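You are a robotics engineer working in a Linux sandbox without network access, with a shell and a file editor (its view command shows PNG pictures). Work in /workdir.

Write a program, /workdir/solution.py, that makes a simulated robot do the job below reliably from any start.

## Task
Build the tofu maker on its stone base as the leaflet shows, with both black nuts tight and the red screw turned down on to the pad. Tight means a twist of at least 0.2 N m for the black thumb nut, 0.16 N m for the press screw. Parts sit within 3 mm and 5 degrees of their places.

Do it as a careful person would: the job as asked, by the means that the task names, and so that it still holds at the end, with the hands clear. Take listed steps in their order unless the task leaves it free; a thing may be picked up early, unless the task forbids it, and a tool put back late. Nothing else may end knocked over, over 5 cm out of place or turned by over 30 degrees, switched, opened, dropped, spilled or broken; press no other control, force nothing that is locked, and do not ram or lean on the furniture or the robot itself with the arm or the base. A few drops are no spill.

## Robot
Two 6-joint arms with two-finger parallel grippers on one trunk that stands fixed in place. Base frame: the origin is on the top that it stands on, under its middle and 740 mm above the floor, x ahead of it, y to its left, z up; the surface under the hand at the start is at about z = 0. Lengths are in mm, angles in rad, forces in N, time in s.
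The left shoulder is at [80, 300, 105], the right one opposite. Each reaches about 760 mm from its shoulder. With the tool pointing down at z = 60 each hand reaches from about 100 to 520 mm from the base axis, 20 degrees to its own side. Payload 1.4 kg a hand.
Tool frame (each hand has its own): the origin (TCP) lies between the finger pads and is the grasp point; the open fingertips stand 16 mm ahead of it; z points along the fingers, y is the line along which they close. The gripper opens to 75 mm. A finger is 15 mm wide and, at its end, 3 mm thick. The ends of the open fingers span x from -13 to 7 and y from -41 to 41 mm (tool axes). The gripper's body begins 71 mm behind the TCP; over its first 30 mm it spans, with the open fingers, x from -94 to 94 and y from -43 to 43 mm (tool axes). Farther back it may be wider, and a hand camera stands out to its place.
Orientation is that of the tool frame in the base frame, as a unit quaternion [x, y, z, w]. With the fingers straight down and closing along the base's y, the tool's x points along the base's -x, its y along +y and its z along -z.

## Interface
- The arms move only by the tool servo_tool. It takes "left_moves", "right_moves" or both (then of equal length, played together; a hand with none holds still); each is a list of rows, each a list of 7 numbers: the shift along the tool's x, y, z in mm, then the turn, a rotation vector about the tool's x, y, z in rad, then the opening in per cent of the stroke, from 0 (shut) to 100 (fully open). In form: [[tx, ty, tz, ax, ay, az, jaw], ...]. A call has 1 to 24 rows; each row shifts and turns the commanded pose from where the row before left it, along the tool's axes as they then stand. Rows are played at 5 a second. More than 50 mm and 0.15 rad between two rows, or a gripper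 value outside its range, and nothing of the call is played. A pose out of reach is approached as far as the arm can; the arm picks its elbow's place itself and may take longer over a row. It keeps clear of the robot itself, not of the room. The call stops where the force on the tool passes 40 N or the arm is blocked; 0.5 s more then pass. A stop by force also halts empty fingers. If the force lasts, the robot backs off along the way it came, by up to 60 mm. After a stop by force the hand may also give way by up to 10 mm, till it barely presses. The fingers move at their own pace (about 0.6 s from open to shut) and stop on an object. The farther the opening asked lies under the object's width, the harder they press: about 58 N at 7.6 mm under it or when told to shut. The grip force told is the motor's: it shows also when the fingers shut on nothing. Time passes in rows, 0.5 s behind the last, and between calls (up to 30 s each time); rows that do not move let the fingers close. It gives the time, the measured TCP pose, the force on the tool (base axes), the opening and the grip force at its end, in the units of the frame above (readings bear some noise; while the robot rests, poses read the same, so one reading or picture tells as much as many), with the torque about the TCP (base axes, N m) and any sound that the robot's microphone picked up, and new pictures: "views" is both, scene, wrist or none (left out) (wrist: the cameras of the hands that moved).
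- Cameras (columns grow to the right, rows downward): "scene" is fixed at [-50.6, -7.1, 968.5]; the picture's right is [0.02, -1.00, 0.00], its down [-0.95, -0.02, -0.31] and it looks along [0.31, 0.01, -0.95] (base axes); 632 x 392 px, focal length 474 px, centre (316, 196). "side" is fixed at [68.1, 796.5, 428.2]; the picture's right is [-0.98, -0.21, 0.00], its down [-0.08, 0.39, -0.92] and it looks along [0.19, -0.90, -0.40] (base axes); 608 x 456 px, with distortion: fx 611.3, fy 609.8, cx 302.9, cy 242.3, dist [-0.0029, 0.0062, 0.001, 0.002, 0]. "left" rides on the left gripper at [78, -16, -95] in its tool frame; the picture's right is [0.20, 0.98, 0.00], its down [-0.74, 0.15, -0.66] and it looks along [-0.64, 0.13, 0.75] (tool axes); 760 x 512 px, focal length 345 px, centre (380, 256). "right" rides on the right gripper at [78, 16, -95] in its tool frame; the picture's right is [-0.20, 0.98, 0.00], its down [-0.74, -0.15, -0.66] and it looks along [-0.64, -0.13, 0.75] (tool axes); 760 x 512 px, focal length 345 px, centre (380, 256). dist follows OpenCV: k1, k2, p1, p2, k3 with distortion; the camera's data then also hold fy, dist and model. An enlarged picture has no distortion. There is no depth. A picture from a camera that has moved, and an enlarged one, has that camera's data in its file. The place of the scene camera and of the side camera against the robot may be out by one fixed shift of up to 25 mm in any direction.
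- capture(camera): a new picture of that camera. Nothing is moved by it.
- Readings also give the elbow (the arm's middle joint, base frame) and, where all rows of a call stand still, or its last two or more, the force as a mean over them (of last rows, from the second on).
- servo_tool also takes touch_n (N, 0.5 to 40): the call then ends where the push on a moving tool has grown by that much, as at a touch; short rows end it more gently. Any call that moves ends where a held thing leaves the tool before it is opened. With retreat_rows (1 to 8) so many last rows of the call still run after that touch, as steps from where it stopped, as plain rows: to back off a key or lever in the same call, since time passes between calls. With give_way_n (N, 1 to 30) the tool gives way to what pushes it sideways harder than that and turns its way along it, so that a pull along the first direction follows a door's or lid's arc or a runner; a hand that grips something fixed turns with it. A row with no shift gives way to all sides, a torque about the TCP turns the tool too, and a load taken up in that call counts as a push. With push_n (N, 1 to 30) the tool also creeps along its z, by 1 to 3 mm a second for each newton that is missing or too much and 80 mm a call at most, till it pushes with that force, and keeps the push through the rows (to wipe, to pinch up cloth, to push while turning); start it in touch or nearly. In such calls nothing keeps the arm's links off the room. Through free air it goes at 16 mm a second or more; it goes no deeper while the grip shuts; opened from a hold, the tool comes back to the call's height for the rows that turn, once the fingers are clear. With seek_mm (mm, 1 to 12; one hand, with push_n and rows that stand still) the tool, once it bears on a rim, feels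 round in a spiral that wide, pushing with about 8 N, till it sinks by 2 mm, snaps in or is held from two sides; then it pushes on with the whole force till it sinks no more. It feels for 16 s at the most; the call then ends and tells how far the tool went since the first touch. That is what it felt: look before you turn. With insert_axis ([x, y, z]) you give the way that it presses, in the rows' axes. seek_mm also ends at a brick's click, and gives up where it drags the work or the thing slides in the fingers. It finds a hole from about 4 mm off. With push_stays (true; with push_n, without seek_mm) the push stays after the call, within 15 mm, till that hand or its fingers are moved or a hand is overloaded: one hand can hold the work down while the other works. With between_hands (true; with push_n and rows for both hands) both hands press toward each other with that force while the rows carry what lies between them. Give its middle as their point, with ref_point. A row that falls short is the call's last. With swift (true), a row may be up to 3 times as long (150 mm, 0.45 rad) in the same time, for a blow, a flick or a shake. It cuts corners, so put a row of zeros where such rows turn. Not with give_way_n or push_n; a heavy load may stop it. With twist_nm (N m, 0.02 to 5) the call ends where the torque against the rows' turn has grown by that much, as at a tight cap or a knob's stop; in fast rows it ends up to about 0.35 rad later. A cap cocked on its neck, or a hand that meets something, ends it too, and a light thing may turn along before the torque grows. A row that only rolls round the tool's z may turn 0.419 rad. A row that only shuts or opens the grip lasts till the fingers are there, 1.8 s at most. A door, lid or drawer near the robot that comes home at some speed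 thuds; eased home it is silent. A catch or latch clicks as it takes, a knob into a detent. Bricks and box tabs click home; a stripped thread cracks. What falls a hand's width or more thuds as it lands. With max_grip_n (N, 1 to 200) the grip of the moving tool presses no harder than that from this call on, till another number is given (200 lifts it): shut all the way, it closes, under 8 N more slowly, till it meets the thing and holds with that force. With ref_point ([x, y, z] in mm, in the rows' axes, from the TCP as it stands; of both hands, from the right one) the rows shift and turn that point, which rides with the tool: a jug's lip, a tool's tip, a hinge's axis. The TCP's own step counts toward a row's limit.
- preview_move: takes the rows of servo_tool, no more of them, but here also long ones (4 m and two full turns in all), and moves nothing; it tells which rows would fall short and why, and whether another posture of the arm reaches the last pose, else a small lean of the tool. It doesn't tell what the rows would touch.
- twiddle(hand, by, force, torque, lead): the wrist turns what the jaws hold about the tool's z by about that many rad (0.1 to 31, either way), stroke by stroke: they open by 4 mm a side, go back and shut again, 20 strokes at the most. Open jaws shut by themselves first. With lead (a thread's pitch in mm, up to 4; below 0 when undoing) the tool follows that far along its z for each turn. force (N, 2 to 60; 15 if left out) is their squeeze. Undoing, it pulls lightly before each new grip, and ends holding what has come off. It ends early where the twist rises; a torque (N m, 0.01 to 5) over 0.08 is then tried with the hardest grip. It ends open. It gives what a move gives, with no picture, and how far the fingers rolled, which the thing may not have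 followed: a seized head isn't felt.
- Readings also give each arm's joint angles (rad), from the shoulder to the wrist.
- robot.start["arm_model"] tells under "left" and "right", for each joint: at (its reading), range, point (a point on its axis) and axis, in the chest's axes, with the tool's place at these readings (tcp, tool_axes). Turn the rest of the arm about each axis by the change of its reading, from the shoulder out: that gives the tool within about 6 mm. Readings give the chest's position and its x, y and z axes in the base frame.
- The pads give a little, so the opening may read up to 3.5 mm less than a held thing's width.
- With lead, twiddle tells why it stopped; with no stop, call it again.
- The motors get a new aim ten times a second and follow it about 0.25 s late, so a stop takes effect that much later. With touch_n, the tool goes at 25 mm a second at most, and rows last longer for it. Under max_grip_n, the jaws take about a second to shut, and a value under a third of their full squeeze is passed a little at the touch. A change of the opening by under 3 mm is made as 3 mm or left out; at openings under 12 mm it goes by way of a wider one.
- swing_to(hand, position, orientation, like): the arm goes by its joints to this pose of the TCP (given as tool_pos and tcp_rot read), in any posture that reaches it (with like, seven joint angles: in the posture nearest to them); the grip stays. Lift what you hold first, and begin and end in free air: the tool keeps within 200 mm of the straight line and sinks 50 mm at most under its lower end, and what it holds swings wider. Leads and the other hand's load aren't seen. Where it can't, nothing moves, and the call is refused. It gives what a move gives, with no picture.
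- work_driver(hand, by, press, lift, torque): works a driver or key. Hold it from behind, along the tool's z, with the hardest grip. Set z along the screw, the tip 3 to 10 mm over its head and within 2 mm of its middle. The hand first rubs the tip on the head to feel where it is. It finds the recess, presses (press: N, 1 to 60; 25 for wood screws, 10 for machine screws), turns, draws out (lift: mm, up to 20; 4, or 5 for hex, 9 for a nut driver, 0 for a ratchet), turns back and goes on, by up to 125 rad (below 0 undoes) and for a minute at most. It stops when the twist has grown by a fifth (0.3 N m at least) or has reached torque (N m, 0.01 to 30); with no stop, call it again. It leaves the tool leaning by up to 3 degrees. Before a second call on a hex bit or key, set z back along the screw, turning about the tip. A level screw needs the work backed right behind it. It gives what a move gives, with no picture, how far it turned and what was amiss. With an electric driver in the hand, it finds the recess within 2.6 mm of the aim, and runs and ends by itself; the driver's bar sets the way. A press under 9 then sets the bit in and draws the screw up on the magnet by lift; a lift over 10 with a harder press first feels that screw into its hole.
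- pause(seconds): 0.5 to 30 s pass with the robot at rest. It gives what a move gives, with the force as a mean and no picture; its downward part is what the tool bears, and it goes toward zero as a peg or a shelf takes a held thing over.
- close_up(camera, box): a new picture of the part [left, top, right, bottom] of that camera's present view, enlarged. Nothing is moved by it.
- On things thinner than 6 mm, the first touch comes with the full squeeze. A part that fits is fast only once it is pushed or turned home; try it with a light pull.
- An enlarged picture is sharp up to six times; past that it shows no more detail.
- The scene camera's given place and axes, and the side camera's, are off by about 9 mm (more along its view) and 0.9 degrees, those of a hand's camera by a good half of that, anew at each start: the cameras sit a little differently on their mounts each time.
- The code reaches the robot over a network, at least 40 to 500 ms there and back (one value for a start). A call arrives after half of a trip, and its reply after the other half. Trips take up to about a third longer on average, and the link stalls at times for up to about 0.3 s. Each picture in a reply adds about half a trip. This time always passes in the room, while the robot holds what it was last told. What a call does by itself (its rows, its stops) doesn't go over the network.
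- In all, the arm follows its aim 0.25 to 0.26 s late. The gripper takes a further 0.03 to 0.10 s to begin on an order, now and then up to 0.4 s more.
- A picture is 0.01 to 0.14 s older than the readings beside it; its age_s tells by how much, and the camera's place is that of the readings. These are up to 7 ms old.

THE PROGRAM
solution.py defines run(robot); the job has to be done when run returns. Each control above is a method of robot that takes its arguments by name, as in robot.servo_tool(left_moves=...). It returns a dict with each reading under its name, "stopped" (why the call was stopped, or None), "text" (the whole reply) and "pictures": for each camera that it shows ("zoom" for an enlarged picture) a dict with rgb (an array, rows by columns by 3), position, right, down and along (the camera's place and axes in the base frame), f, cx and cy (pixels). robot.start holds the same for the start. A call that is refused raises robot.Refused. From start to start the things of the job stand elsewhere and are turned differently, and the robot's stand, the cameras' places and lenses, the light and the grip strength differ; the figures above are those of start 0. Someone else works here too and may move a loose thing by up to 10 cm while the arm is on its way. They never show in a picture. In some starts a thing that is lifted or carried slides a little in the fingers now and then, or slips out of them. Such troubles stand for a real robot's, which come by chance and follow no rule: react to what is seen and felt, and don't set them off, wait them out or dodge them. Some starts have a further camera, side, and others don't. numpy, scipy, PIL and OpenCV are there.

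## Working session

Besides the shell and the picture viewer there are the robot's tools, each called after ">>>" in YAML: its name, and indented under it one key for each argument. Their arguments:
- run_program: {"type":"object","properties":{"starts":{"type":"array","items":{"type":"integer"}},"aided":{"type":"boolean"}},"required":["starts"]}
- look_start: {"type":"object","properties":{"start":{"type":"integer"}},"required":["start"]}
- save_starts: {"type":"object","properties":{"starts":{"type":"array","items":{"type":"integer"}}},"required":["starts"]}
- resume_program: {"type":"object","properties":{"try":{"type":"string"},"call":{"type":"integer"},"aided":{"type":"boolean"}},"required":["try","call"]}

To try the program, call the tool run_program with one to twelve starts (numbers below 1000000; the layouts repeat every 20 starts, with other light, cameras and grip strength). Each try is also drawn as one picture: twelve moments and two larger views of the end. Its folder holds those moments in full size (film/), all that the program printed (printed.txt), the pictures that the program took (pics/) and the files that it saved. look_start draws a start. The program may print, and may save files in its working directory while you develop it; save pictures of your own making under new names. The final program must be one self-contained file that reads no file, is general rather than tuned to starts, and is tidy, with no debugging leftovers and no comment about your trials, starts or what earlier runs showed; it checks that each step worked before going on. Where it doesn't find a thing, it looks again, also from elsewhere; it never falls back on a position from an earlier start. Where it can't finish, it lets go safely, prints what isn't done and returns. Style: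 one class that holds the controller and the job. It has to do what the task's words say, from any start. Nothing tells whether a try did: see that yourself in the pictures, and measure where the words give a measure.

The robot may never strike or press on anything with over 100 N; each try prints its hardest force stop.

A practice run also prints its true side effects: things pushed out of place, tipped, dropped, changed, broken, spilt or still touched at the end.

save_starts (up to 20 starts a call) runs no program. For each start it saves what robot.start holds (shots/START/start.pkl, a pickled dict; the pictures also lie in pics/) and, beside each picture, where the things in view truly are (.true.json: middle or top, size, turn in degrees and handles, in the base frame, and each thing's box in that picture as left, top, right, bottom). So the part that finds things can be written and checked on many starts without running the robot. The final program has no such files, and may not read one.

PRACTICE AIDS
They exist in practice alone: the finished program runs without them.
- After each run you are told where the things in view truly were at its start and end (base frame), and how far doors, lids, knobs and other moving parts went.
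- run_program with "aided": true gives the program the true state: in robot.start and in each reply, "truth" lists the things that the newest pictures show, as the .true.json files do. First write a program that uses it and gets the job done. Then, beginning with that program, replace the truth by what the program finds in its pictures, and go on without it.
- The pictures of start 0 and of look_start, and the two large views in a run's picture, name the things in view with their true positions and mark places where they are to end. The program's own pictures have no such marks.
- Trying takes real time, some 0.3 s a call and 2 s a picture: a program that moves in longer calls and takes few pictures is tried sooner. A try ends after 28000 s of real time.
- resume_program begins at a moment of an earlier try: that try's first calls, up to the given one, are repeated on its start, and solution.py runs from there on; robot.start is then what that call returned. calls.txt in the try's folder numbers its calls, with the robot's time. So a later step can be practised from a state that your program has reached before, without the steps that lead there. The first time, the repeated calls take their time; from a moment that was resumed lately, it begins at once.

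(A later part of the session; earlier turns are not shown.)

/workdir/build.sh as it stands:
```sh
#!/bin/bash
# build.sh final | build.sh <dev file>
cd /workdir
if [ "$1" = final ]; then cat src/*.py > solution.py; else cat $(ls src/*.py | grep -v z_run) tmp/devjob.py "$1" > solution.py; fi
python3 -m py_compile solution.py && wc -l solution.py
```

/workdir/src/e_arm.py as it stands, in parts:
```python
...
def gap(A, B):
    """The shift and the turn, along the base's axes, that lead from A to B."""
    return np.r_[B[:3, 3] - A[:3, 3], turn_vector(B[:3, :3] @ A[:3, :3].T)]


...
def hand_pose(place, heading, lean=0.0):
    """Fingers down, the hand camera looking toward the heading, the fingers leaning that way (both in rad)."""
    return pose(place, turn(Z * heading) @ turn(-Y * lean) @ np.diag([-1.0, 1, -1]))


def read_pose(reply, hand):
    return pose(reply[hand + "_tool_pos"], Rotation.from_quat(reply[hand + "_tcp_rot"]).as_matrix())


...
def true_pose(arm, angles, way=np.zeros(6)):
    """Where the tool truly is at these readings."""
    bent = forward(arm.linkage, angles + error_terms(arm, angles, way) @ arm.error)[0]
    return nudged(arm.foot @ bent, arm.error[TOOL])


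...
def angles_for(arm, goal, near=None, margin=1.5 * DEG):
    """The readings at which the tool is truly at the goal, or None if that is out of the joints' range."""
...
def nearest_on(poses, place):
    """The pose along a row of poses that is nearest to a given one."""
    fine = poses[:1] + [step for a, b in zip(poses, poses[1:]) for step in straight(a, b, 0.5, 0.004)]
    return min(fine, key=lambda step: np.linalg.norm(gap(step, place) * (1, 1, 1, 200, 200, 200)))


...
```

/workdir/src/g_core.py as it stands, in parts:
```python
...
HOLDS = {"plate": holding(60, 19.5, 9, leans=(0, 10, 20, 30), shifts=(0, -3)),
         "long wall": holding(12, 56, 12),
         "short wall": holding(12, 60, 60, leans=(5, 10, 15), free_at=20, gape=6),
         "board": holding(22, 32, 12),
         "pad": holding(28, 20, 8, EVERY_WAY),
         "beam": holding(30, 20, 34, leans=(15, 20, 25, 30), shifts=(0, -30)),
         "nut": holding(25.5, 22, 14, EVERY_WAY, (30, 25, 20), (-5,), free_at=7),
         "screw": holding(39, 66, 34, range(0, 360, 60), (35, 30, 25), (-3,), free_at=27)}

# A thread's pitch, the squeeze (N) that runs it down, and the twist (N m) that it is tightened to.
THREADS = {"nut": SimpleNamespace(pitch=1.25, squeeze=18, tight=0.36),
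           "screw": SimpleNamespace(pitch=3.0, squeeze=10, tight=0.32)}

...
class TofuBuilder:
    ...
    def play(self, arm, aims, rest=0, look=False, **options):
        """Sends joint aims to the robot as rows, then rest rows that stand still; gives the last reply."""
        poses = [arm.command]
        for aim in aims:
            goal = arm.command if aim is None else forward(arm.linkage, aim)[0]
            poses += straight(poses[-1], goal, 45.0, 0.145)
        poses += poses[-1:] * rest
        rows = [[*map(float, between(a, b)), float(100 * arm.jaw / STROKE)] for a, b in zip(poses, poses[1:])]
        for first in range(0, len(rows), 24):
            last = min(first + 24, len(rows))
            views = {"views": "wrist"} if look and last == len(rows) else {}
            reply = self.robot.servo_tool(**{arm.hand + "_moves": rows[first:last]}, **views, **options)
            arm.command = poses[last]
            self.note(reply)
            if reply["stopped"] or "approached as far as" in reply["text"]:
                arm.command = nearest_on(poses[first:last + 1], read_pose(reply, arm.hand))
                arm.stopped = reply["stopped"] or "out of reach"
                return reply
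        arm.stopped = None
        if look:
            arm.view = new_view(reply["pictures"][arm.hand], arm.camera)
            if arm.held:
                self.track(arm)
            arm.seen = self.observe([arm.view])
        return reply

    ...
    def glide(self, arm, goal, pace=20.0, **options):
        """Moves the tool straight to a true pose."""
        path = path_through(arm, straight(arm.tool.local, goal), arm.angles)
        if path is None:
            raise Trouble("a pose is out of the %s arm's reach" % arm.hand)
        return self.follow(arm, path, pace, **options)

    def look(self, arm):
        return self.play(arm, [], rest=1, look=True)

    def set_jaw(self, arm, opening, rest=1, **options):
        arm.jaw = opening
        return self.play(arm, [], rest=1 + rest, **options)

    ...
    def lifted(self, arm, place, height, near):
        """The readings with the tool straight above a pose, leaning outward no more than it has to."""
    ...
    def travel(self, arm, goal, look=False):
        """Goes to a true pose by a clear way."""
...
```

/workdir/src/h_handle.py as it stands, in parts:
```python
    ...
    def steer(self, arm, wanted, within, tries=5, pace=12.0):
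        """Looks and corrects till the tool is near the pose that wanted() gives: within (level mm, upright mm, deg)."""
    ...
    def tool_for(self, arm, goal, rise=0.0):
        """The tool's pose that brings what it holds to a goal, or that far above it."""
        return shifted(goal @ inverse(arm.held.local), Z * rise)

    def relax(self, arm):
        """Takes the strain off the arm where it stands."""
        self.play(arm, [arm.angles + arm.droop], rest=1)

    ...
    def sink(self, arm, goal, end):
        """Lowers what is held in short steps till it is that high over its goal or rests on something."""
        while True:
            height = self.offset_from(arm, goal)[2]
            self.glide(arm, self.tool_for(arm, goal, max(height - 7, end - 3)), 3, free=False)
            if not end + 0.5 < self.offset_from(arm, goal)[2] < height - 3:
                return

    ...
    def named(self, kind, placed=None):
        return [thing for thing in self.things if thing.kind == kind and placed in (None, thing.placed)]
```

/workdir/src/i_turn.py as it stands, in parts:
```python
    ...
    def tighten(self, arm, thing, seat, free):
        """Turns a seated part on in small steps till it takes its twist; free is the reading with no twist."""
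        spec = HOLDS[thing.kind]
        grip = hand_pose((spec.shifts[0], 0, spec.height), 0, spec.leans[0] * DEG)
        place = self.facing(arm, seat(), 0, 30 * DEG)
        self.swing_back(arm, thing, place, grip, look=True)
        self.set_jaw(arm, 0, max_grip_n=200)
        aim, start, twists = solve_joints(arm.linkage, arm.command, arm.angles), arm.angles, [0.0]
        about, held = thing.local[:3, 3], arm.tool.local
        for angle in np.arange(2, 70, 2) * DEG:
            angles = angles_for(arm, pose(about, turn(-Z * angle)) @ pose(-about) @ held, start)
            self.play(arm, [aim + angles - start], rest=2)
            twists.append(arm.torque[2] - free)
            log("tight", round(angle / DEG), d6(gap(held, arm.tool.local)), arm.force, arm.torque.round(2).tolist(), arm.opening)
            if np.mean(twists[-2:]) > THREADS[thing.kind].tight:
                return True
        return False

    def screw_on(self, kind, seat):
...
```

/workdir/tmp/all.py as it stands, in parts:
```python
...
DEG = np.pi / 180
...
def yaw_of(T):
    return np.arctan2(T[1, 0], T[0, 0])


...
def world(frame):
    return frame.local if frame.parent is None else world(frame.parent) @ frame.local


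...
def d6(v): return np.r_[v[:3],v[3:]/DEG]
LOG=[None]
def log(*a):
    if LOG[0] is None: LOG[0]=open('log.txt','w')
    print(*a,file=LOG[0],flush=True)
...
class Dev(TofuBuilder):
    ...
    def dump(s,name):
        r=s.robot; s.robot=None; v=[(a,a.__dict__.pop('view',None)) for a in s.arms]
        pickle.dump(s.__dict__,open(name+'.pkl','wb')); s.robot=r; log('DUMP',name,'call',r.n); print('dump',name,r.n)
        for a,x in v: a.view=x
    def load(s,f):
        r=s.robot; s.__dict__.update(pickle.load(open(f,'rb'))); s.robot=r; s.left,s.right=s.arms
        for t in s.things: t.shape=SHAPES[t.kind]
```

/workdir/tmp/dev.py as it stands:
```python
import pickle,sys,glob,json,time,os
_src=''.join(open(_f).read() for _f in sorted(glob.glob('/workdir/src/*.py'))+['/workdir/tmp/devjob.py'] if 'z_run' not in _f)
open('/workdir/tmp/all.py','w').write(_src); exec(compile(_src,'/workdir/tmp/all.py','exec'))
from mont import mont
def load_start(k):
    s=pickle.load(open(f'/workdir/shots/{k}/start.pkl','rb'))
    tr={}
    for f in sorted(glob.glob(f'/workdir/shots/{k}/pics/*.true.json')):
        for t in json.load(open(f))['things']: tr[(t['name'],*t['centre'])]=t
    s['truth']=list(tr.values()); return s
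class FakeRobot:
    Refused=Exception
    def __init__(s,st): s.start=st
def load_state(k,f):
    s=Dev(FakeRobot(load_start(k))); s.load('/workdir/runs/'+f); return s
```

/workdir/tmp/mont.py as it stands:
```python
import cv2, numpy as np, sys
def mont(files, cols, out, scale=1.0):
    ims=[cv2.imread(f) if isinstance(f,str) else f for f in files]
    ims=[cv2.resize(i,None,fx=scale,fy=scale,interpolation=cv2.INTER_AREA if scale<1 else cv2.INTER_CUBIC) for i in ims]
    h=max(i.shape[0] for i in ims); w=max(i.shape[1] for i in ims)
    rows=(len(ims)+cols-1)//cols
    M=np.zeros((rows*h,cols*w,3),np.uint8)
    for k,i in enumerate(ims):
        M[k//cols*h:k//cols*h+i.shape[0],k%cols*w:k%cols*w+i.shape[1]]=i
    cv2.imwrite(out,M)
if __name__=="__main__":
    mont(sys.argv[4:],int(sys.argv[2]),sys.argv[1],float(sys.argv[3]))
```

```bash
cd /workdir && cat runs/023_start1/log.txt | grep -v "seen" | cut -c1-260 | head -150
```

```text
     TRUE [([330.0, 18.0, 170.0], -118.0, 0, [162.0, 178.0])] est [array([330.8,  18.4, 162.3, -90.4])]
swing 85 None [ 1.5  0.9 -0.5  0.1  0.  -0.4] [-3.5  4.7 -4.4] [0.0, -0.07, -0.06] 41.2 820.9
tight 2 [-0.4 -0.   0.2 -0.   0.  -0.1] [0.1 0.1 0.4] [-0.13, 0.06, 0.17] 24.1
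tight 4 [-0.6 -0.3  0.2  0.2  0.2 -1.3] [-0.1 -0.4  1.7] [-0.21, 0.14, 0.28] 24.1
tight 6 [-1.2 -0.8  0.1  0.3  0.3 -3.5] [-1.7  1.4  0.1] [-0.23, 0.14, 0.4] 24.1
tight 8 [-0.1  0.1  0.1  0.2  0.3 -5.3] [ 1.6 -2.7  2.3] [-0.19, 0.11, 0.3] 24.1
tight 10 [-0.1  0.1 -0.   0.1  0.3 -7.2] [ 2.8 -2.7  1.2] [-0.19, 0.08, 0.38] 24.1
tight 12 [-0.4 -0.1 -0.1  0.3  0.2 -8.9] [-0.4 -0.6  2.1] [-0.21, 0.18, 0.37] 24.1
tight 14 [ -0.1   0.2  -0.    0.2   0.4 -10.5] [ 1.  -3.3  2.6] [-0.15, 0.11, 0.42] 24.1
tight 16 [  0.1   0.4  -0.    0.1   0.4 -12.5] [ 1.1 -3.3  1.1] [-0.17, 0.02, 0.46] 24.1
tight 18 [ -0.    0.3  -0.    0.3   0.4 -14.3] [ 0.8 -2.4  3.6] [-0.08, 0.08, 0.5] 24.1
True
     TRUE [([330.0, 18.0, 170.0], -132.0, 0, [162.0, 178.0])] est [array([330.8,  18.4, 162.3, -90.4])]
#328 left at [328.5  19.  218.7] miss [-0.5  1.9 -0.  -0.1 -0.1  0.1] F [-2.1  2.6 -2.4] 
cmd-read [ 1.5 -0.5 -2.4  0.1  0.3 -0. ]
swing_to cmd-read 840.8 [ 0.6 -0.7 -0.8  0.2  0.4 -0.2]
after rest cmd-read [ 0.5 -0.7 -0.9  0.2  0.4 -0.2]
DUMP nut1 call 330
hold screw -7.7338967600086255 [-3.  0. 66.] 35.0
#331 left at [364.3 339.8 228.8] miss [-1.2 -0.8 -1.6 -0.4  0.4 -0.4] F [ 2.2 -0.9  2.6] 
     TRUE [([330.0, 18.0, 170.0], -132.0, 0, [162.0, 178.0])] est [array([330.8,  18.4, 162.3, -90.4])]
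#332 left at [362.8 340.8 119.5] miss [-0.  -0.5  2.7  0.  -0.3  0.4] F [-0.1  0.2  0.5] 
     TRUE [([330.0, 18.0, 170.0], -132.0, 0, [162.0, 178.0])] est [array([330.8,  18.4, 162.3, -90.4])]
#333 left at [362.7 336.1  95.3] miss [ 0.3  2.2  1.3  0.5 -0.5 -0.1] F [-0.9  0.7  1.2] 
     TRUE [([330.0, 18.0, 170.0], -132.0, 0, [162.0, 178.0])] est [array([330.7,  18.4, 162.3, -90.4])]
#334 left at [362.5 339.7  72.7] miss [ 0.7 -1.3 -0.8 -0.1 -0.1 -0.2] F [ 0.6 -0.8  2.9] 
  #336 held screw 0.74 op 38.6 grip 51.9 [-0.2  0.2 -0.1  1.2  0.  -0.4] 
     TRUE [([330.0, 18.0, 170.0], -132.0, 0, [162.0, 178.0])] est [array([330.8,  18.4, 162.3, -90.4])]
#336 left at [362.7 339.1 107.1] miss [1.1 0.9 0.7 0.2 0.  0.1] F [ 0.1  0.1 -2.3] 
#337 left at [363.8 337.8 259.4] miss [-1.6  0.5  3.3  0.3 -0.1  0.1] F [-3.9 -0.5 -5.7] 
#338 left at [328.4 125.2 262.6] miss [ 0.   0.9  0.2  0.3 -0.4  0.1] F [-0.8  2.4 -4. ] 
  #339 held screw 0.73 op 38.6 grip 51.6 [-0.1  0.1  0.2  0.  -0.2  0. ] 
     TRUE [([330.0, 18.0, 170.0], -132.0, 0, [162.0, 178.0]), ([329.0, 125.0, 207.0], -107.0, 1, [172.0, 243.0])] est [array([330.7,  18.4, 162.2, -90.4])]
#339 left at [327.6 124.6 238.3] miss [ 0.5  0.8 -0.8  0.1 -0.1 -0.1] F [-0.3  0.4  0. ] 
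  #340 held screw 0.71 op 38.6 grip 52.3 [ 0.   0.  -0.   0.1  0.   0. ] 
     TRUE [([330.0, 18.0, 170.0], -132.0, 0, [162.0, 178.0]), ([331.0, 125.0, 199.0], -107.0, 1, [164.0, 234.0])] est [array([330.7,  18.4, 162.2, -90.4])]
#340 left at [329.2 124.4 230.1] miss [-0.2  0.7  1.7 -0.4 -0.3 -0. ] F [ 0.6 -2.9  2.1] 
#341 left at [328.9 124.  219.5] miss [-0.1  1.5  3.7 -0.3 -0.6  0.3] F [ 1.1 -1.4  0.9] 
  #342 held screw 0.71 op 38.6 grip 51.9 [-0.   0.   0.  -0.  -0.1 -0. ] 
     TRUE [([330.0, 18.0, 170.0], -132.0, 0, [162.0, 178.0]), ([330.0, 125.0, 188.0], -108.0, 1, [153.0, 224.0])] est [array([330.6,  18.2, 162.2, -90.4])]
   sunk [-0.3 -0.9 25.4  0.4  0.5 -0.3] [ 2.  -2.2  0.9]
  #343 held screw 0.79 op 38.6 grip 51.5 [0.  0.  0.1 0.  0.4 0. ] 
     TRUE [([330.0, 18.0, 170.0], -132.0, 0, [162.0, 178.0]), ([331.0, 125.0, 180.0], 163.0, 1, [145.0, 216.0])] est [array([330.5,  18.1, 162.2, -90.4])]
swing -90 None [ 0.5 -1.8 -8.5  0.2  1.1 -0.1] [-1.  -1.1 -2.8] [0.03, -0.07, 0.05] 38.6 870.5
pull 4.422529766852847 [-1.7  0.3 -0.3]
#346 left at [331.8 127.3 260.2] miss [ 0.2  0.2  3.  -0.1 -0.2  0.1] F [-3.6  0.2 -4.2] 
#347 left at [329.9 123.  259.7] miss [-1.2  2.2  3.4  0.  -0.6  0.2] F [-0.1  0.6 -1.1] 
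  #348 held screw 0.73 op 38.6 grip 51.9 [ 0.   0.  -0.1  0.  -0.2  0. ] 
     TRUE [([330.0, 18.0, 170.0], -132.0, 0, [162.0, 178.0]), ([330.0, 123.0, 205.0], -108.0, 1, [170.0, 240.0])] est [array([330.5,  18.1, 162.2, -90.4])]
#348 left at [329.  122.8 235.7] miss [-0.6  1.9  2.2 -0.2 -0.2  0.2] F [-0.5 -1.   0.8] 
  #349 held screw 0.71 op 38.6 grip 51.8 [-0.  -0.   0.   0.  -0.1  0. ] 
     TRUE [([330.0, 18.0, 170.0], -132.0, 0, [162.0, 178.0]), ([331.0, 125.0, 200.0], -107.0, 1, [165.0, 235.0])] est [array([330.5,  18.1, 162.2, -90.4])]
#349 left at [329.6 123.8 230.9] miss [-0.6  1.6  1.  -0.3 -0.3 -0.1] F [ 2.9 -4.3  4.1] 
  #350 held screw 0.70 op 38.6 grip 51.7 [ 0. -0. -0. -0.  0.  0.] 
     TRUE [([330.0, 18.0, 170.0], -132.0, 0, [162.0, 178.0]), ([330.0, 124.0, 198.0], -107.0, 0, [163.0, 233.0])] est [array([330.5,  18.1, 162.2, -90.4])]
#350 left at [328.7 123.6 229. ] miss [ 0.2  1.5  3.2 -0.1 -0.4  0.1] F [ 1.7 -3.5  2.8] 
  #351 held screw 0.73 op 38.6 grip 52.0 [ 0.  -0.  -0.1 -0.  -0.   0. ] 
     TRUE [([330.0, 18.0, 170.0], -132.0, 0, [162.0, 178.0]), ([331.0, 125.0, 203.0], -107.0, 1, [168.0, 238.0])] est [array([330.5,  18.1, 162.2, -90.4])]
#351 left at [329.6 124.1 234. ] miss [-0.7  1.4 -1.9  0.1  0.1  0.2] F [-0.7 -0.3 -2.4] 
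#352 left at [328.2 125.4 223.9] miss [ 0.8 -0.2  3.2 -0.3 -0.3 -0.1] F [ 2.4 -1.3  2.9] 
#353 left at [328.2 125.3 215.2] miss [ 0.7 -0.1  2.9 -0.3 -0.3 -0. ] F [ 2.  -1.6  2. ] 
  #354 held screw 0.73 op 38.6 grip 51.7 [-0.  -0.   0.  -0.  -0.1 -0. ] 
     TRUE [([330.0, 18.0, 170.0], -132.0, 0, [162.0, 178.0]), ([330.0, 126.0, 184.0], -107.0, 1, [149.0, 220.0])] est [array([330.5,  18.1, 162.2, -90.4])]
   sunk [-0.7  0.6 21.3  0.3  0.1  0.1] [ 2.  -2.6  1. ]
  #355 held screw 0.76 op 38.6 grip 51.8 [-0.  -0.   0.1 -0.   0.3  0. ] 
     TRUE [([330.0, 18.0, 170.0], -132.0, 0, [162.0, 178.0]), ([330.0, 125.0, 177.0], 163.0, 1, [142.0, 213.0])] est [array([330.5,  18.1, 162.2, -90.4])]
swing -90 None [ 0.2 -1.9 -7.2  0.4  0.9 -0.2] [-1.9 -1.1 -1. ] [0.1, -0.04, 0.06] 38.6 893.5
pull 6.66463913977401 [ 1.2  0.7 -0.2]
#358 left at [330.2 127.7 260.9] miss [ 0.5 -0.4  2.3 -0.1  0.1  0.1] F [-3.3  0.6 -4.6] 
#359 left at [328.9 125.8 261.2] miss [-0.1 -0.6  1.9 -0.3 -0.3 -0.1] F [ 3.2 -2.3  3.2] 
  #360 held screw 0.73 op 38.6 grip 52.2 [ 0.   0.  -0.1 -0.  -0.2  0. ] 
     TRUE [([330.0, 18.0, 170.0], -132.0, 0, [162.0, 178.0]), ([328.0, 127.0, 206.0], -107.0, 1, [171.0, 241.0])] est [array([330.5,  18.1, 162.2, -90.4])]
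#360 left at [326.  126.1 236.8] miss [ 2.9 -1.   1.2 -0.1 -0.3  0.2] F [-0.7 -1.2  1.2] 
  #361 held screw 0.69 op 38.6 grip 51.9 [-0.   0.  -0.   0.  -0.3  0. ] 
     TRUE [([330.0, 18.0, 170.0], -132.0, 0, [162.0, 178.0]), ([330.0, 126.0, 200.0], -107.0, 1, [165.0, 235.0])] est [array([330.5,  18.1, 162.2, -90.4])]
#361 left at [328.3 125.1 231.2] miss [ 0.5  0.2  0.8 -0.2 -0.1  0.2] F [ 1.3 -2.   1.2] 
#362 left at [329.6 124.7 224.7] miss [-0.8  0.4 -0.4  0.  -0.  -0.2] F [ 1.8 -2.6  1.1] 
#363 left at [328.4 124.4 218.3] miss [ 0.4  0.7 -0.1 -0.1 -0.3  0.2] F [ 2.3 -1.2  1.7] 
  #364 held screw 0.74 op 38.6 grip 51.6 [ 0. -0.  0. -0.  0. -0.] 
     TRUE [([330.0, 18.0, 170.0], -132.0, 0, [162.0, 178.0]), ([330.0, 125.0, 187.0], -107.0, 0, [152.0, 222.0])] est [array([330.4,  18. , 162.2, -90.4])]
   sunk [-0.6 -0.7 24.   0.2  0.2 -0.2] [ 3.2 -1.5  0.9]
  #365 held screw 0.78 op 38.6 grip 52.4 [-0.   0.   0.1  0.   0.4  0. ] 
     TRUE [([330.0, 18.0, 170.0], -132.0, 0, [162.0, 178.0]), ([330.0, 126.0, 181.0], 163.0, 1, [146.0, 217.0])] est [array([330.4,  18. , 162.2, -90.4])]
swing -90 None [ 0.7 -1.3 -5.7  0.1  1.2 -0.1] [-3.6 -0.4 -3.1] [0.02, -0.1, 0.08] 38.6 913.8
pull 7.754421577567626 [-2.6  0.7 -2.1]
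Traceback (most recent call last):
  File "solution.py", line 1563, in run
    s.screw_on('screw',s.screw_place)
    ~~~~~~~~~~^^^^^^^^^^^^^^^^^^^^^^^
  File "solution.py", line 1420, in screw_on
    self.start_thread(arm, seat)
    ~~~~~~~~~~~~~~~~~^^^^^^^^^^^
  File "solution.py", line 1370, in start_thread
    raise Trouble("the %s does not take on its thread" % arm.held.kind)
<run_path>.Trouble: the screw does not take on its thread
```

```bash
cd /workdir
cat > tmp/t9.py <<'E'
def tr(s,name):
    return [(t['centre'],t['yaw'],t['tilt'],t['foot_top_z']) for t in s.robot.truth if name in t['name'] and (t['centre'][2]>100 or name=='base')]
_ob=Dev.observe
def ob(s,v):
    r=_ob(s,v); log('     TRUE',tr(s,'press screw'),'est',[np.r_[t.local[:3,3],yaw_of(t.local)/DEG] for t in s.things if t.kind in('screw',) and t.parent is None and t.local[2,3]>100]); return r
Dev.observe=ob
def lower(self,arm,goal):
    spec=HOLDS['screw']
    self.travel(arm, self.tool_for(arm, goal(), spec.entry + 10), look=True)
    self.steer(arm, lambda: self.tool_for(arm, goal(), spec.entry + 4), (1.2, 2.5, 1), 3)
    self.sink(arm, goal(), -2); self.look(arm)
    log("   sunk", d6(gap(goal(), world(arm.held))), arm.force); self.dump('sunk')
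    return True
Dev.lower=lower
def run(robot):
    robot.start=dict(pickle.load(open('/workdir/shots/1/start.pkl','rb')))
    s=Dev(robot)
    try:
        s.load('/workdir/runs/023_start1/nut1.pkl'); s.robot.n=330; L=s.left
        s.screw_on('screw',s.screw_place)
        s.dump('screw')
    except Exception: traceback.print_exc(file=LOG[0]); traceback.print_exc()
E
./build.sh tmp/t9.py
```

```text
1564 solution.py
```

>>> resume_program:
  try: "023_start1"
  call: 330
  aided: true

```text
start 1: the program ran to its end; ended at 999 s after 50 calls; force stops 0; side effects: none; picture: runs/024_start1/film.png
truly, at the start (base frame, mm): tofu maker base middle [331.0, 126.0, 88.0], turned -90.0 degrees; drain plate middle [260.0, -80.0, 6.0], turned -102.0 degrees; long mould wall middle [324.0, -277.0, 40.0], turned -2.0 degrees; short mould wall middle [327.0, -189.0, 40.0], turned -2.0 degrees; long mould wall middle [323.0, -321.0, 40.0], turned -2.0 degrees; short mould wall middle [325.0, -233.0, 40.0], turned -2.0 degrees; pressing board middle [185.0, 210.0, 20.0], turned -74.0 degrees; pressure pad middle [181.0, -17.0, 8.0], turned -82.0 degrees; cross beam middle [449.0, 133.0, 10.0], turned -89.0 degrees; black thumb nut middle [405.0, -52.0, 8.0], turned -109.0 degrees; black thumb nut middle [456.0, -91.0, 8.0], turned -97.0 degrees; press screw middle [365.0, 339.0, 41.0], turned -98.0 degrees; screw stand middle [365.0, 339.0, 16.0], turned -98.0 degrees; drying rack middle [325.0, -255.0, 10.0], turned -2.0 degrees; green leaf glass middle [305.0, 460.0, 38.0], turned -90.0 degrees; amber tea flask middle [210.0, 460.0, 33.0], turned -90.0 degrees
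truly, at the end (base frame, mm): tofu maker base middle [331.0, 126.0, 88.0], turned -90.0 degrees; long mould wall middle [367.0, 126.0, 62.0], turned 90.0 degrees; short mould wall middle [330.0, 65.0, 62.0], turned 180.0 degrees; long mould wall middle [294.0, 127.0, 62.0], turned 90.0 degrees; short mould wall middle [330.0, 188.0, 62.0], turned 180.0 degrees; pressing board middle [330.0, 126.0, 100.0], turned -91.0 degrees; pressure pad middle [331.0, 127.0, 120.0], turned -107.0 degrees; cross beam middle [331.0, 126.0, 152.0], turned -91.0 degrees; black thumb nut middle [330.0, 18.0, 170.0], turned -132.0 degrees; black thumb nut middle [456.0, -91.0, 8.0], turned -97.0 degrees; press screw middle [331.0, 126.0, 164.0], turned -107.0 degrees; drying rack middle [325.0, -255.0, 10.0], turned -2.0 degrees; tofu maker leaflet middle [602.0, -71.0, 133.0], turned -94.0 degrees; green leaf glass middle [305.0, 460.0, 38.0], turned -90.0 degrees; amber tea flask middle [210.0, 460.0, 33.0], turned -90.0 degrees
dump sunk 346
dump started_screw0 349
dump down_screw0 367
dump screw 380
```

```bash
cd /workdir && cat runs/024_start1/log.txt | grep -v "seen" | cut -c1-220 | tail -n +20 | head -120
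```

```text
#341 left at [328.  124.9 226.1] miss [ 0.9  0.5 -0.8  0.2 -0.1  0.2] F [ 2.5 -1.6  1.9] 
#342 left at [328.  125.4 219.3] miss [ 1.  -0.  -0.2  0.3  0.1 -0.2] F [ 2.5 -2.2  1.4] 
#343 left at [327.9 125.4 213.4] miss [ 1.1 -0.  -1.1  0.1  0.2  0.3] F [ 1.7 -1.1  1.2] 
#344 left at [329.2 125.2 205.2] miss [-0.2  0.1  1.2 -0.1  0.   0. ] F [ 0.1  0.1 -0.9] 
#345 left at [329.1 125.6 203.9] miss [-0.1 -0.3 -5.7  0.3  0.5 -0.1] F [ 2.  -1.9  6.3] 
  #346 held screw 0.68 op 38.6 grip 52.4 [-0.2 -0.  -0.1 -0.1  0.1 -0.1] 
     TRUE [([331.0, 126.0, 173.0], -107.0, 0, [137.0, 208.0])] est []
   sunk [ 1.   0.2  9.6 -0.2 -0.4  0.2] [ 3.5 -1.9  5.7]
DUMP sunk call 346
  #347 held screw 0.78 op 38.6 grip 51.8 [-0.1  0.   0.2 -0.   1.2  0. ] 
     TRUE [([331.0, 126.0, 172.0], 164.0, 0, [137.0, 207.0])] est []
swing -90 None [ 0.6 -1.2 -1.  -0.6  0.1  0.7] [-3.9  0.3 -2.3] [-0.02, -0.01, 0.1] 38.6 877.6
pull 0.32685574013257224 [-1.1  0.2 -2.8]
DUMP started_screw0 call 349
     TRUE [([331.0, 126.0, 172.0], 164.0, 0, [137.0, 207.0])] est [array([331.8, 126.3, 137. , -77. ])]
swing 104 None [-0.4 -0.7  1.8 -0.  -0.3 -0.1] [-0.5  3.2 -0.3] [-0.06, 0.07, -0.06] 54.5 885.0
swing -120 None [ 0.5  0.3  1.8  0.1 -0.3  0.5] [-4.4 -0.9  0. ] [0.1, 0.09, 0.09] 41.9 892.2
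swing 119 None [ 0.4 -0.5  1.3  0.1 -0.4 -0. ] [-1.7  3.5 -3.3] [-0.08, 0.03, -0.06] 55.1 896.7
swing -120 None [ 0.7 -0.2  1.7  0.1 -0.3  0.4] [-4.5  0.1  0.7] [0.11, 0.11, 0.08] 41.9 904.4
swing 120 None [ 0.8 -1.1  0.5 -0.2 -0.4 -0.2] [ 0.8  1.1 -0.5] [-0.03, -0.04, -0.04] 55.1 908.9
swing -120 None [ 0.7  0.6  0.5  0.2 -0.3  0.4] [-5.  -0.4 -0.4] [0.1, -0.05, 0.09] 41.9 915.4
swing 120 None [-0.2  0.5  0.6 -0.1 -0.2 -0.2] [ 0.9  1.7 -0.5] [-0.03, 0.07, -0.09] 55.1 919.9
swing -120 None [ 0.3  0.2  0.9  0.3 -0.4  0.4] [-4.1 -0.7 -0.5] [0.06, 0.13, 0.1] 41.9 926.6
     TRUE [([331.0, 126.0, 168.0], 43.0, 0, [133.0, 203.0])] est [array([331.5, 126.1, 133. , -78.4])]
swing 120 None [-1.1  1.3  1.3 -0.2 -0.1 -0.3] [-0.3  2.3 -2. ] [-0.05, 0.1, -0.11] 54.8 931.1
swing -120 None [-0.2 -0.3  1.4 -0.3 -0.5  0.3] [-3.1 -0.1  0. ] [-0.02, -0.06, 0.08] 41.9 938.4
swing 120 None [-1.2  0.1  1.9 -0.  -0.5 -0.1] [1.1 0.4 0.5] [-0.04, 0.11, -0.04] 54.8 942.9
swing -120 None [-0.1  0.9  2.3 -0.  -0.6  0.6] [-3.  -1.1  0.1] [0.08, 0.09, 0.06] 41.6 950.4
swing 119 None [-1.   1.3  2.2 -0.2 -0.7 -0. ] [-0.4  2.9 -2.9] [-0.06, 0.0, -0.06] 54.8 954.9
swing -120 None [ 0.1  0.6  2.5 -0.4 -0.6  0.2] [-1.8 -1.5  0.4] [0.12, 0.14, 0.07] 41.6 961.2
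swing 120 None [ 0.1  1.8  1.6 -0.3 -0.5 -0.1] [-0.7  3.3 -3.2] [-0.03, 0.04, -0.06] 54.5 965.7
swing -120 None [ 0.  -0.8  2.4 -0.5 -0.5  0.2] [-3.8 -2.1  0.6] [0.14, 0.14, 0.11] 41.6 973.2
     TRUE [([331.0, 126.0, 164.0], -80.0, 0, [129.0, 199.0])] est [array([331.3, 125.9, 129. , -81.2])]
swing 120 None [-0.7  2.5  2.1 -0.1 -0.4 -0.1] [ 0.5  2.8 -1.3] [-0.08, 0.02, -0.08] 55.4 977.7
  #367 TEXT ['stopped in row 4 (left hand): the torque grew by the amount asked; the commanded pose is now the measured one']
swing -120 stopped in row 4 (left hand): the torque grew by the amount asked; the commanded pose is now the measured one [ -2.2  -4.1   3.1  -1.3   0.1 109.8] [-0.5  1.   0.9] [0.03, 0.0, -0.08] 40.9 980.6
DUMP down_screw0 call 367
     TRUE [([331.0, 126.0, 164.0], -94.0, 0, [129.0, 199.0])] est [array([331.3, 125.9, 128.8, -92.4])]
swing -20 None [ 1.3 -0.1  1.8  0.1 -0.7  0.4] [ 1.  -1.8  2.8] [0.07, 0.01, 0.02] 55.1 982.3
tight 2 [-0.2  0.1  0.  -0.1 -0.  -0.9] [ 2.1 -2.4  2.1] [0.15, 0.12, 0.22] 42.9
tight 4 [-0.1  0.   0.  -0.1 -0.  -3. ] [ 0.8 -3.6  2.7] [0.22, 0.04, 0.23] 42.9
tight 6 [-0.2 -0.  -0.1 -0.1 -0.  -4.7] [ 1.9 -4.2  2.9] [0.11, 0.2, 0.25] 42.9
tight 8 [-0.1  0.1 -0.1 -0.2 -0.1 -7. ] [ 0.9 -4.3  2.6] [0.28, 0.08, 0.31] 42.9
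tight 10 [-0.2  0.1 -0.1 -0.2 -0.4 -8.5] [ 1.9 -3.5  3.6] [0.14, 0.25, 0.31] 42.9
tight 12 [ -0.1   0.1  -0.2  -0.2  -0.3 -10.7] [-0.2 -3.9  2.9] [0.29, 0.07, 0.34] 42.9
tight 14 [  0.    0.3  -0.2  -0.3  -0.2 -12.7] [ 0.2 -3.5  0.8] [0.3, 0.07, 0.36] 42.9
tight 16 [  0.1   0.2  -0.2  -0.3  -0.3 -13.7] [-0.3 -5.8  2.3] [0.78, -0.07, 0.75] 42.9
     TRUE [([331.0, 126.0, 164.0], -107.0, 0, [129.0, 199.0])] est [array([331.3, 125.9, 128.8, -92.4])]
#380 left at [332.3 127.6 231.4] miss [-1.9 -0.  -0.3 -0.2  0.5 -0.3] F [-1.5  2.2 -1.7] 
DUMP screw call 380
```

```bash
cd /workdir
python3 - <<'E'
p='src/g_core.py'; s=open(p).read()
s=s.replace('(35, 30, 25), (-3,), free_at=27)','(35, 30, 25), (-3,), free_at=9.5)')
s=s.replace('pitch=1.25, squeeze=18, tight=0.36','pitch=1.25, squeeze=25, tight=0.35').replace('squeeze=10, tight=0.32','squeeze=12, tight=0.28')
s=s.replace('''                arm.command = nearest_on(poses[first:last + 1], read_pose(reply, arm.hand))
''','''                arm.command = read_pose(reply, arm.hand)
                if "the measured one" not in reply["text"]:
                    arm.command = nearest_on(poses[first:last + 1], arm.command)
''')
open(p,'w').write(s)
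p='src/i_turn.py'; s=open(p).read()
s=s.replace('''            if np.mean(twists[-2:]) > THREADS''','''            if np.median(twists[-3:]) > THREADS''').replace('arm.angles, [0.0]','arm.angles, [0.0, 0.0]')
open(p,'w').write(s)
E
cat > tmp/t9.py <<'E'
def run(robot):
    robot.start=dict(pickle.load(open('/workdir/shots/1/start.pkl','rb')))
    s=Dev(robot)
    try:
        s.load('/workdir/runs/024_start1/down_screw0.pkl'); s.robot.n=367; L=s.left
        THREADS['screw'].tight=0.85
        log(s.tighten(L,s.named('screw')[0],s.screw_place,0.09))
        s.relax(L); s.set_jaw(L,55); s.glide(L,true_pose(L,s.lifted(L,L.tool.local,L.tool.local[2,3]+35,L.angles)),10,look=True)
    except Exception: traceback.print_exc(file=LOG[0]); traceback.print_exc()
E
./build.sh tmp/t9.py
```

```text
1553 solution.py
```

>>> resume_program:
  try: "024_start1"
  call: 367

```text
start 1: the program ran to its end; ended at 1002 s after 15 calls; force stops 0; side effects: none; picture: runs/025_start1/film.png
truly, at the start (base frame, mm): tofu maker base middle [331.0, 126.0, 88.0], turned -90.0 degrees; drain plate middle [260.0, -80.0, 6.0], turned -102.0 degrees; long mould wall middle [324.0, -277.0, 40.0], turned -2.0 degrees; short mould wall middle [327.0, -189.0, 40.0], turned -2.0 degrees; long mould wall middle [323.0, -321.0, 40.0], turned -2.0 degrees; short mould wall middle [325.0, -233.0, 40.0], turned -2.0 degrees; pressing board middle [185.0, 210.0, 20.0], turned -74.0 degrees; pressure pad middle [181.0, -17.0, 8.0], turned -82.0 degrees; cross beam middle [449.0, 133.0, 10.0], turned -89.0 degrees; black thumb nut middle [405.0, -52.0, 8.0], turned -109.0 degrees; black thumb nut middle [456.0, -91.0, 8.0], turned -97.0 degrees; press screw middle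 [365.0, 339.0, 41.0], turned -98.0 degrees; screw stand middle [365.0, 339.0, 16.0], turned -98.0 degrees; drying rack middle [325.0, -255.0, 10.0], turned -2.0 degrees; green leaf glass middle [305.0, 460.0, 38.0], turned -90.0 degrees; amber tea flask middle [210.0, 460.0, 33.0], turned -90.0 degrees
truly, at the end (base frame, mm): tofu maker base middle [331.0, 126.0, 88.0], turned -90.0 degrees; long mould wall middle [367.0, 126.0, 62.0], turned 90.0 degrees; short mould wall middle [330.0, 65.0, 62.0], turned 180.0 degrees; long mould wall middle [294.0, 127.0, 62.0], turned 90.0 degrees; short mould wall middle [330.0, 188.0, 62.0], turned 180.0 degrees; pressing board middle [330.0, 126.0, 100.0], turned -91.0 degrees; pressure pad middle [331.0, 127.0, 120.0], turned -107.0 degrees; cross beam middle [331.0, 126.0, 152.0], turned -91.0 degrees; black thumb nut middle [330.0, 18.0, 170.0], turned -132.0 degrees; black thumb nut middle [456.0, -91.0, 8.0], turned -97.0 degrees; press screw middle [331.0, 126.0, 164.0], turned -107.0 degrees; drying rack middle [325.0, -255.0, 10.0], turned -2.0 degrees; tofu maker leaflet middle [602.0, -71.0, 133.0], turned -94.0 degrees; green leaf glass middle [305.0, 460.0, 38.0], turned -90.0 degrees; amber tea flask middle [210.0, 460.0, 33.0], turned -90.0 degrees
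```

```bash
cd /workdir && cat runs/025_start1/log.txt | grep -v "seen" | cut -c1-220 | head -120
```

```text
swing -20 None [ 1.3 -0.1  1.8  0.1 -0.7  0.4] [ 1.4 -3.5  2.3] [0.05, 0.01, 0.04] 55.1 982.3
tight 2 [ 0.2  0.1  0.  -0.   0.2 -1. ] [ 0.4 -2.5  2.8] [0.1, -0.02, 0.15] 42.9
tight 4 [ 0.   0.   0.  -0.1  0.1 -3. ] [ 1.6 -3.1  2.8] [0.2, 0.13, 0.27] 42.9
tight 6 [-0.3 -0.1 -0.1 -0.1 -0.3 -4.7] [ 1.7 -3.2  2.5] [0.21, 0.22, 0.25] 42.9
tight 8 [-0.   0.  -0.1 -0.2 -0.2 -6.7] [ 1.1 -2.5  1.5] [0.18, 0.08, 0.25] 42.9
tight 10 [ 0.   0.1 -0.2 -0.1 -0.3 -8.8] [ 0.6 -3.3  3.8] [0.27, 0.11, 0.28] 42.9
tight 12 [  0.2   0.1  -0.2  -0.2  -0.1 -11. ] [-0.1 -3.3  2.7] [0.23, 0.07, 0.34] 42.9
tight 14 [  0.3   0.2  -0.2  -0.2  -0.  -13.1] [ 0.7 -3.5  2.8] [0.35, 0.09, 0.34] 42.9
tight 16 [  0.3   0.3  -0.2  -0.3  -0.2 -13.7] [ 1.1 -5.2  2.4] [0.59, 0.0, 0.71] 42.9
tight 18 [  0.3   0.3  -0.3  -0.4  -0.2 -13.9] [-2.1 -6.7  2.5] [1.08, -0.09, 1.28] 42.9
tight 20 [  0.5   0.2  -0.4  -0.7  -0.1 -14.7] [-2.2 -8.   3.7] [1.12, -0.01, 1.49] 43.2
True
#382 left at [331.4 125.7 231. ] miss [-1.3  1.1 -0.3  0.1  0.3 -0. ] F [-2.6  0.7 -3.6] 
```

```bash
cd /workdir
python3 - <<'E'
import sys; sys.path.insert(0,'/workdir/tmp')
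from dev import *
ks=sorted(int(k) for k in os.listdir('shots') if k.isdigit())
ims=[]
for k in ks:
    st=pickle.load(open(f'shots/{k}/start.pkl','rb')); p=st['pictures']['scene']
    print(k,np.array(p['position']),np.round(p['along'],2).tolist(),round(p['f']),p['rgb'].shape[:2],'dist' in p,'side' in st['pictures'] and np.array(st['pictures']['side']['position']))
E
python3 tmp/mont.py tmp/m.jpg 4 0.6 $(for k in 2 3 5 7 9 10 11 12 14 15 16 17 18 20 21 22; do echo shots/$k/pics/000_scene.png; done)
```

```text
0 [-50.6  -7.1 968.5] [0.31, 0.01, -0.95] 474 (392, 632) False [ 68.1 796.5 428.2]
1 [ 55.  -41.4 979.9] [0.24, 0.1, -0.97] 533 (392, 632) False [ -493.  -1291.5   648.1]
2 [ 45.3 -41.9 986.5] [0.22, 0.02, -0.98] 412 (392, 632) False [-316.4 -540.1  478.9]
3 [ 26.1 -67.2 958.8] [0.27, 0.07, -0.96] 448 (392, 632) False [-572.6  773.5  536.9]
4 [ 32.  166.2 963.4] [0.22, -0.19, -0.96] 414 (392, 632) False [-869.8 1555.1 1001.4]
5 [-144.   259.5 1319.7] [0.3, -0.16, -0.94] 538 (392, 632) False [-380.6 -983.3  509.1]
6 [ 38.6 186.4 950.4] [0.25, -0.25, -0.94] 444 (392, 632) False [ 165.1 -813.3  348.7]
7 [-53.8 -66.7 984.3] [0.33, 0.06, -0.94] 535 (392, 632) False [ 162.4 -813.1  336.1]
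8 [ 14.3 -14.3 989.6] [0.25, 0.01, -0.97] 468 (392, 632) False [100.3 836.2 325.1]
9 [ 77.2 -18.8 967.7] [0.2, 0.03, -0.98] 432 (392, 632) False [-182.4 -964.3  595.7]
10 [ 106.8 -125.4  963.8] [0.16, 0.15, -0.98] 470 (392, 632) False [ 113.8 -751.6  349.4]
11 [-99.6  22.7 947.6] [0.36, -0.01, -0.93] 456 (392, 632) False [-204.7 -995.3  624.7]
12 [261.8 -20.2 993.3] [-0.06, 0.05, -1.0] 346 (392, 632) False [ -45.7 -731.1  411.3]
13 [  93.1    7.1 1010.4] [0.15, -0.0, -0.99] 410 (392, 632) False [-320.9  648.8  360. ]
14 [-23.5 146.6 950.1] [0.31, -0.19, -0.93] 455 (392, 632) False [ 99.1 786.7 307.4]
15 [  8.3   9.1 974.6] [0.22, -0.02, -0.97] 426 (392, 632) False [  83.8 -766.5  379. ]
16 [-72.3 -84.3 949.6] [0.36, 0.09, -0.93] 522 (392, 632) False [ 246.9 1099.   546.8]
17 [-157.   -12.3 1247.5] [0.34, 0.01, -0.94] 538 (392, 632) False [-480.3  756.5  638.4]
18 [ 73.7  -3.2 998.7] [0.19, 0.0, -0.98] 461 (392, 632) False [223.5 823.8 424.3]
19 [ 700.4   36.9 1429.1] [-0.15, 0.22, -0.96] 538 (392, 632) False [1429.5  876.7  699.5]
20 [ 106.5  -11.7 1006.8] [0.15, 0.01, -0.99] 433 (392, 632) False [-228.9  668.7  430.7]
21 [-100.    -6.9  932. ] [0.38, 0.01, -0.92] 483 (392, 632) False [ 405.6 1100.3  565.9]
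22 [-34.1  -9.1 968.1] [0.27, 0.01, -0.96] 456 (392, 632) False [-425.1  931.3  541.3]
24 [-110.6   64.3  931.8] [0.37, -0.07, -0.93] 444 (392, 632) False [ 230.4 -775.8  432.3]
25 [ -21.3   -8.  1014.7] [0.26, 0.01, -0.97] 472 (392, 632) False [ -479.  -1384.9   554.4]
32 [ 86.4  59.7 984.1] [0.15, -0.04, -0.99] 406 (392, 632) False [  -27.9 -1059.7   583. ]
39 [ 566.9  650.7 1368.3] [-0.05, -0.22, -0.97] 538 (392, 632) False [1239.6  688.   387.1]
59 [ 578.7  509.8 1045.8] [-0.06, -0.15, -0.99] 418 (392, 632) False [1286.9  516.2  516.3]
79 [ 781.7  125.  1057. ] [-0.26, 0.22, -0.94] 514 (392, 632) False [1308.   476.4  501.3]
99 [ 729.    98.1 1430.2] [-0.17, 0.19, -0.97] 538 (392, 632) False [1214.9  737.7  341.9]
100 [ 50.5 -80.1 991.3] [0.26, 0.14, -0.96] 538 (392, 632) False [-548.3  878.5  417.9]
101 [ 63.6 -30.3 982.4] [0.23, 0.08, -0.97] 530 (392, 632) False [ -59.  -708.7  416.3]
102 [-30.4 -49.5 966.9] [0.29, 0.04, -0.96] 470 (392, 632) False [320.5 771.2 476.6]
103 [ 77.4 -67.5 970.2] [0.21, 0.07, -0.98] 452 (392, 632) False [186.8 793.9 394.4]
104 [-86.4 -70.3 944.5] [0.37, 0.07, -0.93] 514 (392, 632) False [ 231.  -800.4  363.4]
105 [ -57.8  406.4 1302.7] [0.27, -0.28, -0.92] 538 (392, 632) False [ -249.6 -1073.4   410.7]
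106 [ 61.6 141.6 966.7] [0.23, -0.19, -0.96] 424 (392, 632) False [ 162.3 -811.8  358.9]
107 [-107.8  -28.5  967.2] [0.38, 0.03, -0.92] 503 (392, 632) False [ 315.3   -9.6 1377.6]
119 [ 674.8  118.2 1084.9] [-0.18, 0.23, -0.96] 535 (392, 632) False [1550.   735.2  629.6]
1019 [ 736.4  104.8 1068.9] [-0.23, 0.24, -0.94] 529 (392, 632) False [1619.3  692.3  484.3]
```

View /workdir/tmp/m.jpg

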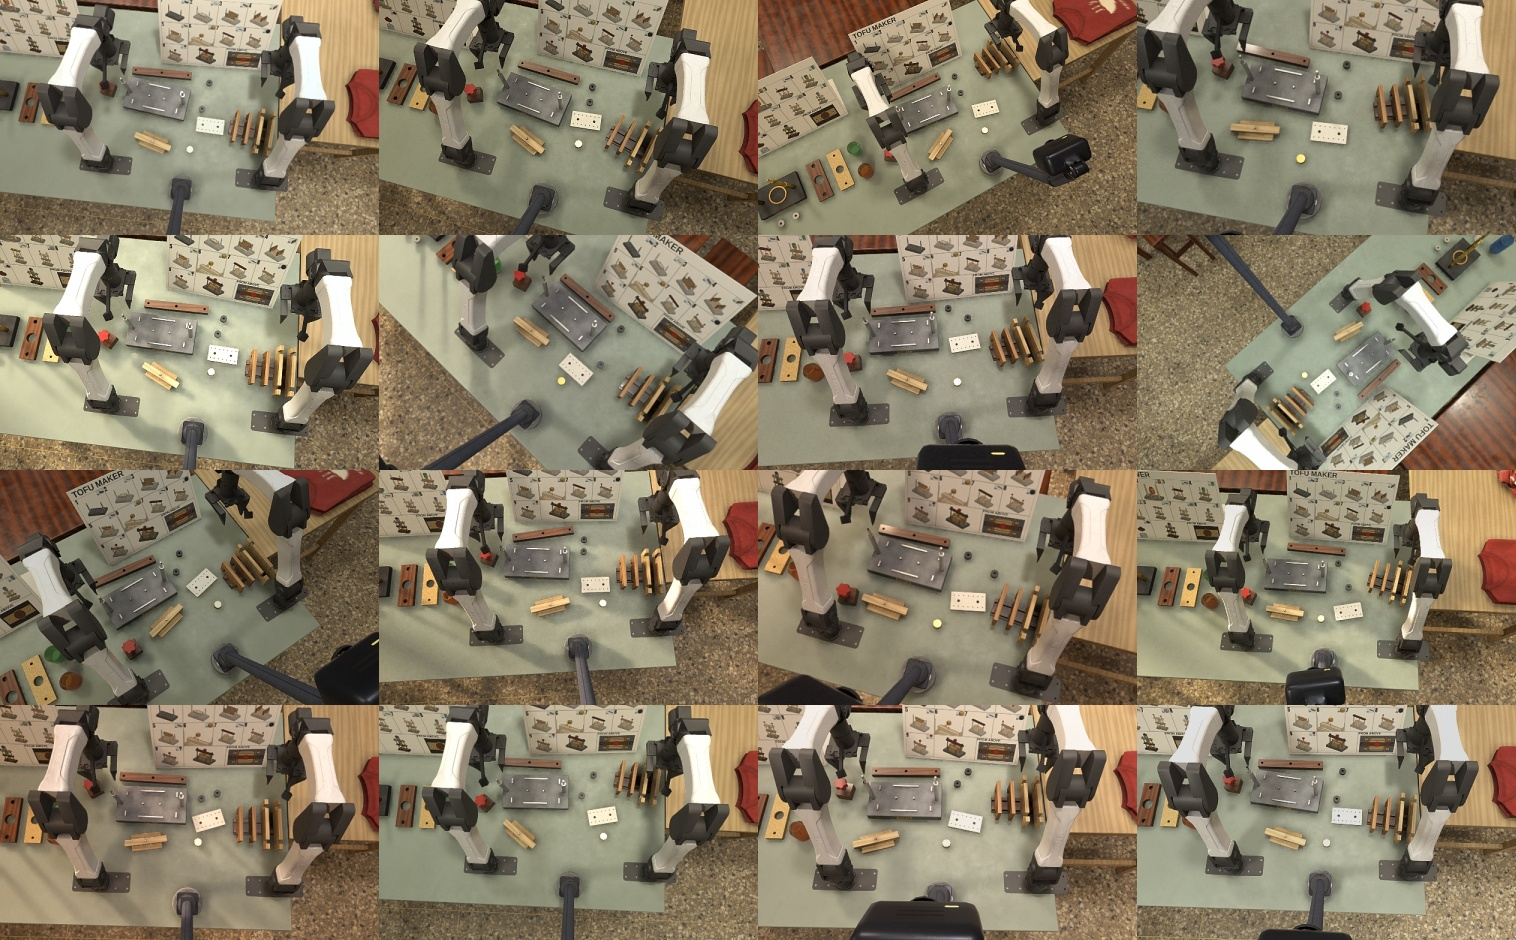

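```bash
cd /workdir && ls runs/*/pics/*zoom*.json | head -3; cat $(ls runs/*/pics/*zoom*.json | head -1); python3 -c "
from PIL import Image; import glob,json
for f in sorted(glob.glob('runs/*/pics/*zoom*.png'))[:12]: print(f,Image.open(f).size, json.load(open(f[:-3]+'json')).get('f'))"; grep -h close_up runs/*/calls.txt | head -8
cat > tmp/pk.py <<'E'
import sys; sys.path.insert(0,'/workdir/tmp')
from dev import *
st=load_start(0); s=Dev(FakeRobot(st)); L=s.left
print(L.linkage.range/DEG)
for xy in ((200,400),(250,400),(290,370),(220,250),(250,100),(300,200),(170,330)):
  for z in (200,230):
    out=[]
    for h in (10,-20,-45,-70,-100,45,90):
        best=None
        for lean in range(0,50,4):
            a=angles_for(L,hand_pose((*xy,z),h*DEG,lean*DEG),None,3*DEG)
            if a is not None: best=lean;break
        out.append(f'{h}:{best}')
    print(xy,z,*out)
E
python3 tmp/pk.py
```

```text
runs/004_start6/pics/001_zoom.json
runs/004_start6/pics/002_zoom.json
runs/004_start6/pics/003_zoom.json
{"position": [38.6, 186.4, 950.4], "right": [-0.6946, -0.7194, 0.0], "down": [-0.6727, 0.6496, -0.3542], "along": [0.2548, -0.2461, -0.9352], "f": 2177.5, "cx": 1178.4, "cy": 690.9, "age_s": 0.08}runs/004_start6/pics/001_zoom.png (632, 392) 2177.5
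runs/004_start6/pics/002_zoom.png (632, 392) 2177.5
runs/004_start6/pics/003_zoom.png (632, 392) 2177.5
runs/004_start6/pics/004_zoom.png (632, 392) 2177.5
runs/004_start6/pics/005_zoom.png (632, 392) 1161.3
runs/004_start6/pics/006_zoom.png (632, 392) 2177.5
runs/004_start6/pics/007_zoom.png (632, 392) 1742.0
runs/004_start6/pics/008_zoom.png (632, 392) 1742.0
runs/005_start6/pics/010_zoom.png (632, 392) 2724.1
runs/005_start6/pics/011_zoom.png (632, 392) 2667.7
runs/005_start6/pics/012_zoom.png (632, 392) 2780.7
runs/005_start6/pics/013_zoom.png (608, 454) 4108.3
1 0.1 s close_up
2 0.4 s close_up
3 0.7 s close_up
4 1.0 s close_up
5 1.3 s close_up
6 1.5 s close_up
7 1.8 s close_up
8 2.1 s close_up
[[-148.  173.]
 [ -88.  118.]
 [   2.  175.]
 [ -88.   88.]
 [   2.  178.]
 [-118.  118.]]
(200, 400) 200 10:16 -20:None -45:None -70:None -100:None 45:16 90:None
(200, 400) 230 10:28 -20:None -45:None -70:None -100:None 45:24 90:None
(250, 400) 200 10:12 -20:16 -45:None -70:None -100:None 45:12 90:None
(250, 400) 230 10:20 -20:32 -45:None -70:None -100:None 45:20 90:None
(290, 370) 200 10:12 -20:12 -45:24 -70:None -100:None 45:12 90:None
(290, 370) 230 10:20 -20:24 -45:None -70:None -100:None 45:20 90:None
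(220, 250) 200 10:16 -20:16 -45:16 -70:None -100:None 45:None 90:None
(220, 250) 230 10:28 -20:24 -45:28 -70:None -100:None 45:None 90:None
(250, 100) 200 10:16 -20:12 -45:12 -70:12 -100:16 45:None 90:None
(250, 100) 230 10:32 -20:20 -45:16 -70:20 -100:32 45:None 90:None
(300, 200) 200 10:12 -20:12 -45:12 -70:16 -100:None 45:None 90:None
(300, 200) 230 10:20 -20:16 -45:20 -70:28 -100:None 45:None 90:None
(170, 330) 200 10:24 -20:None -45:None -70:None -100:None 45:None 90:None
(170, 330) 230 10:36 -20:None -45:None -70:None -100:None 45:None 90:None
```

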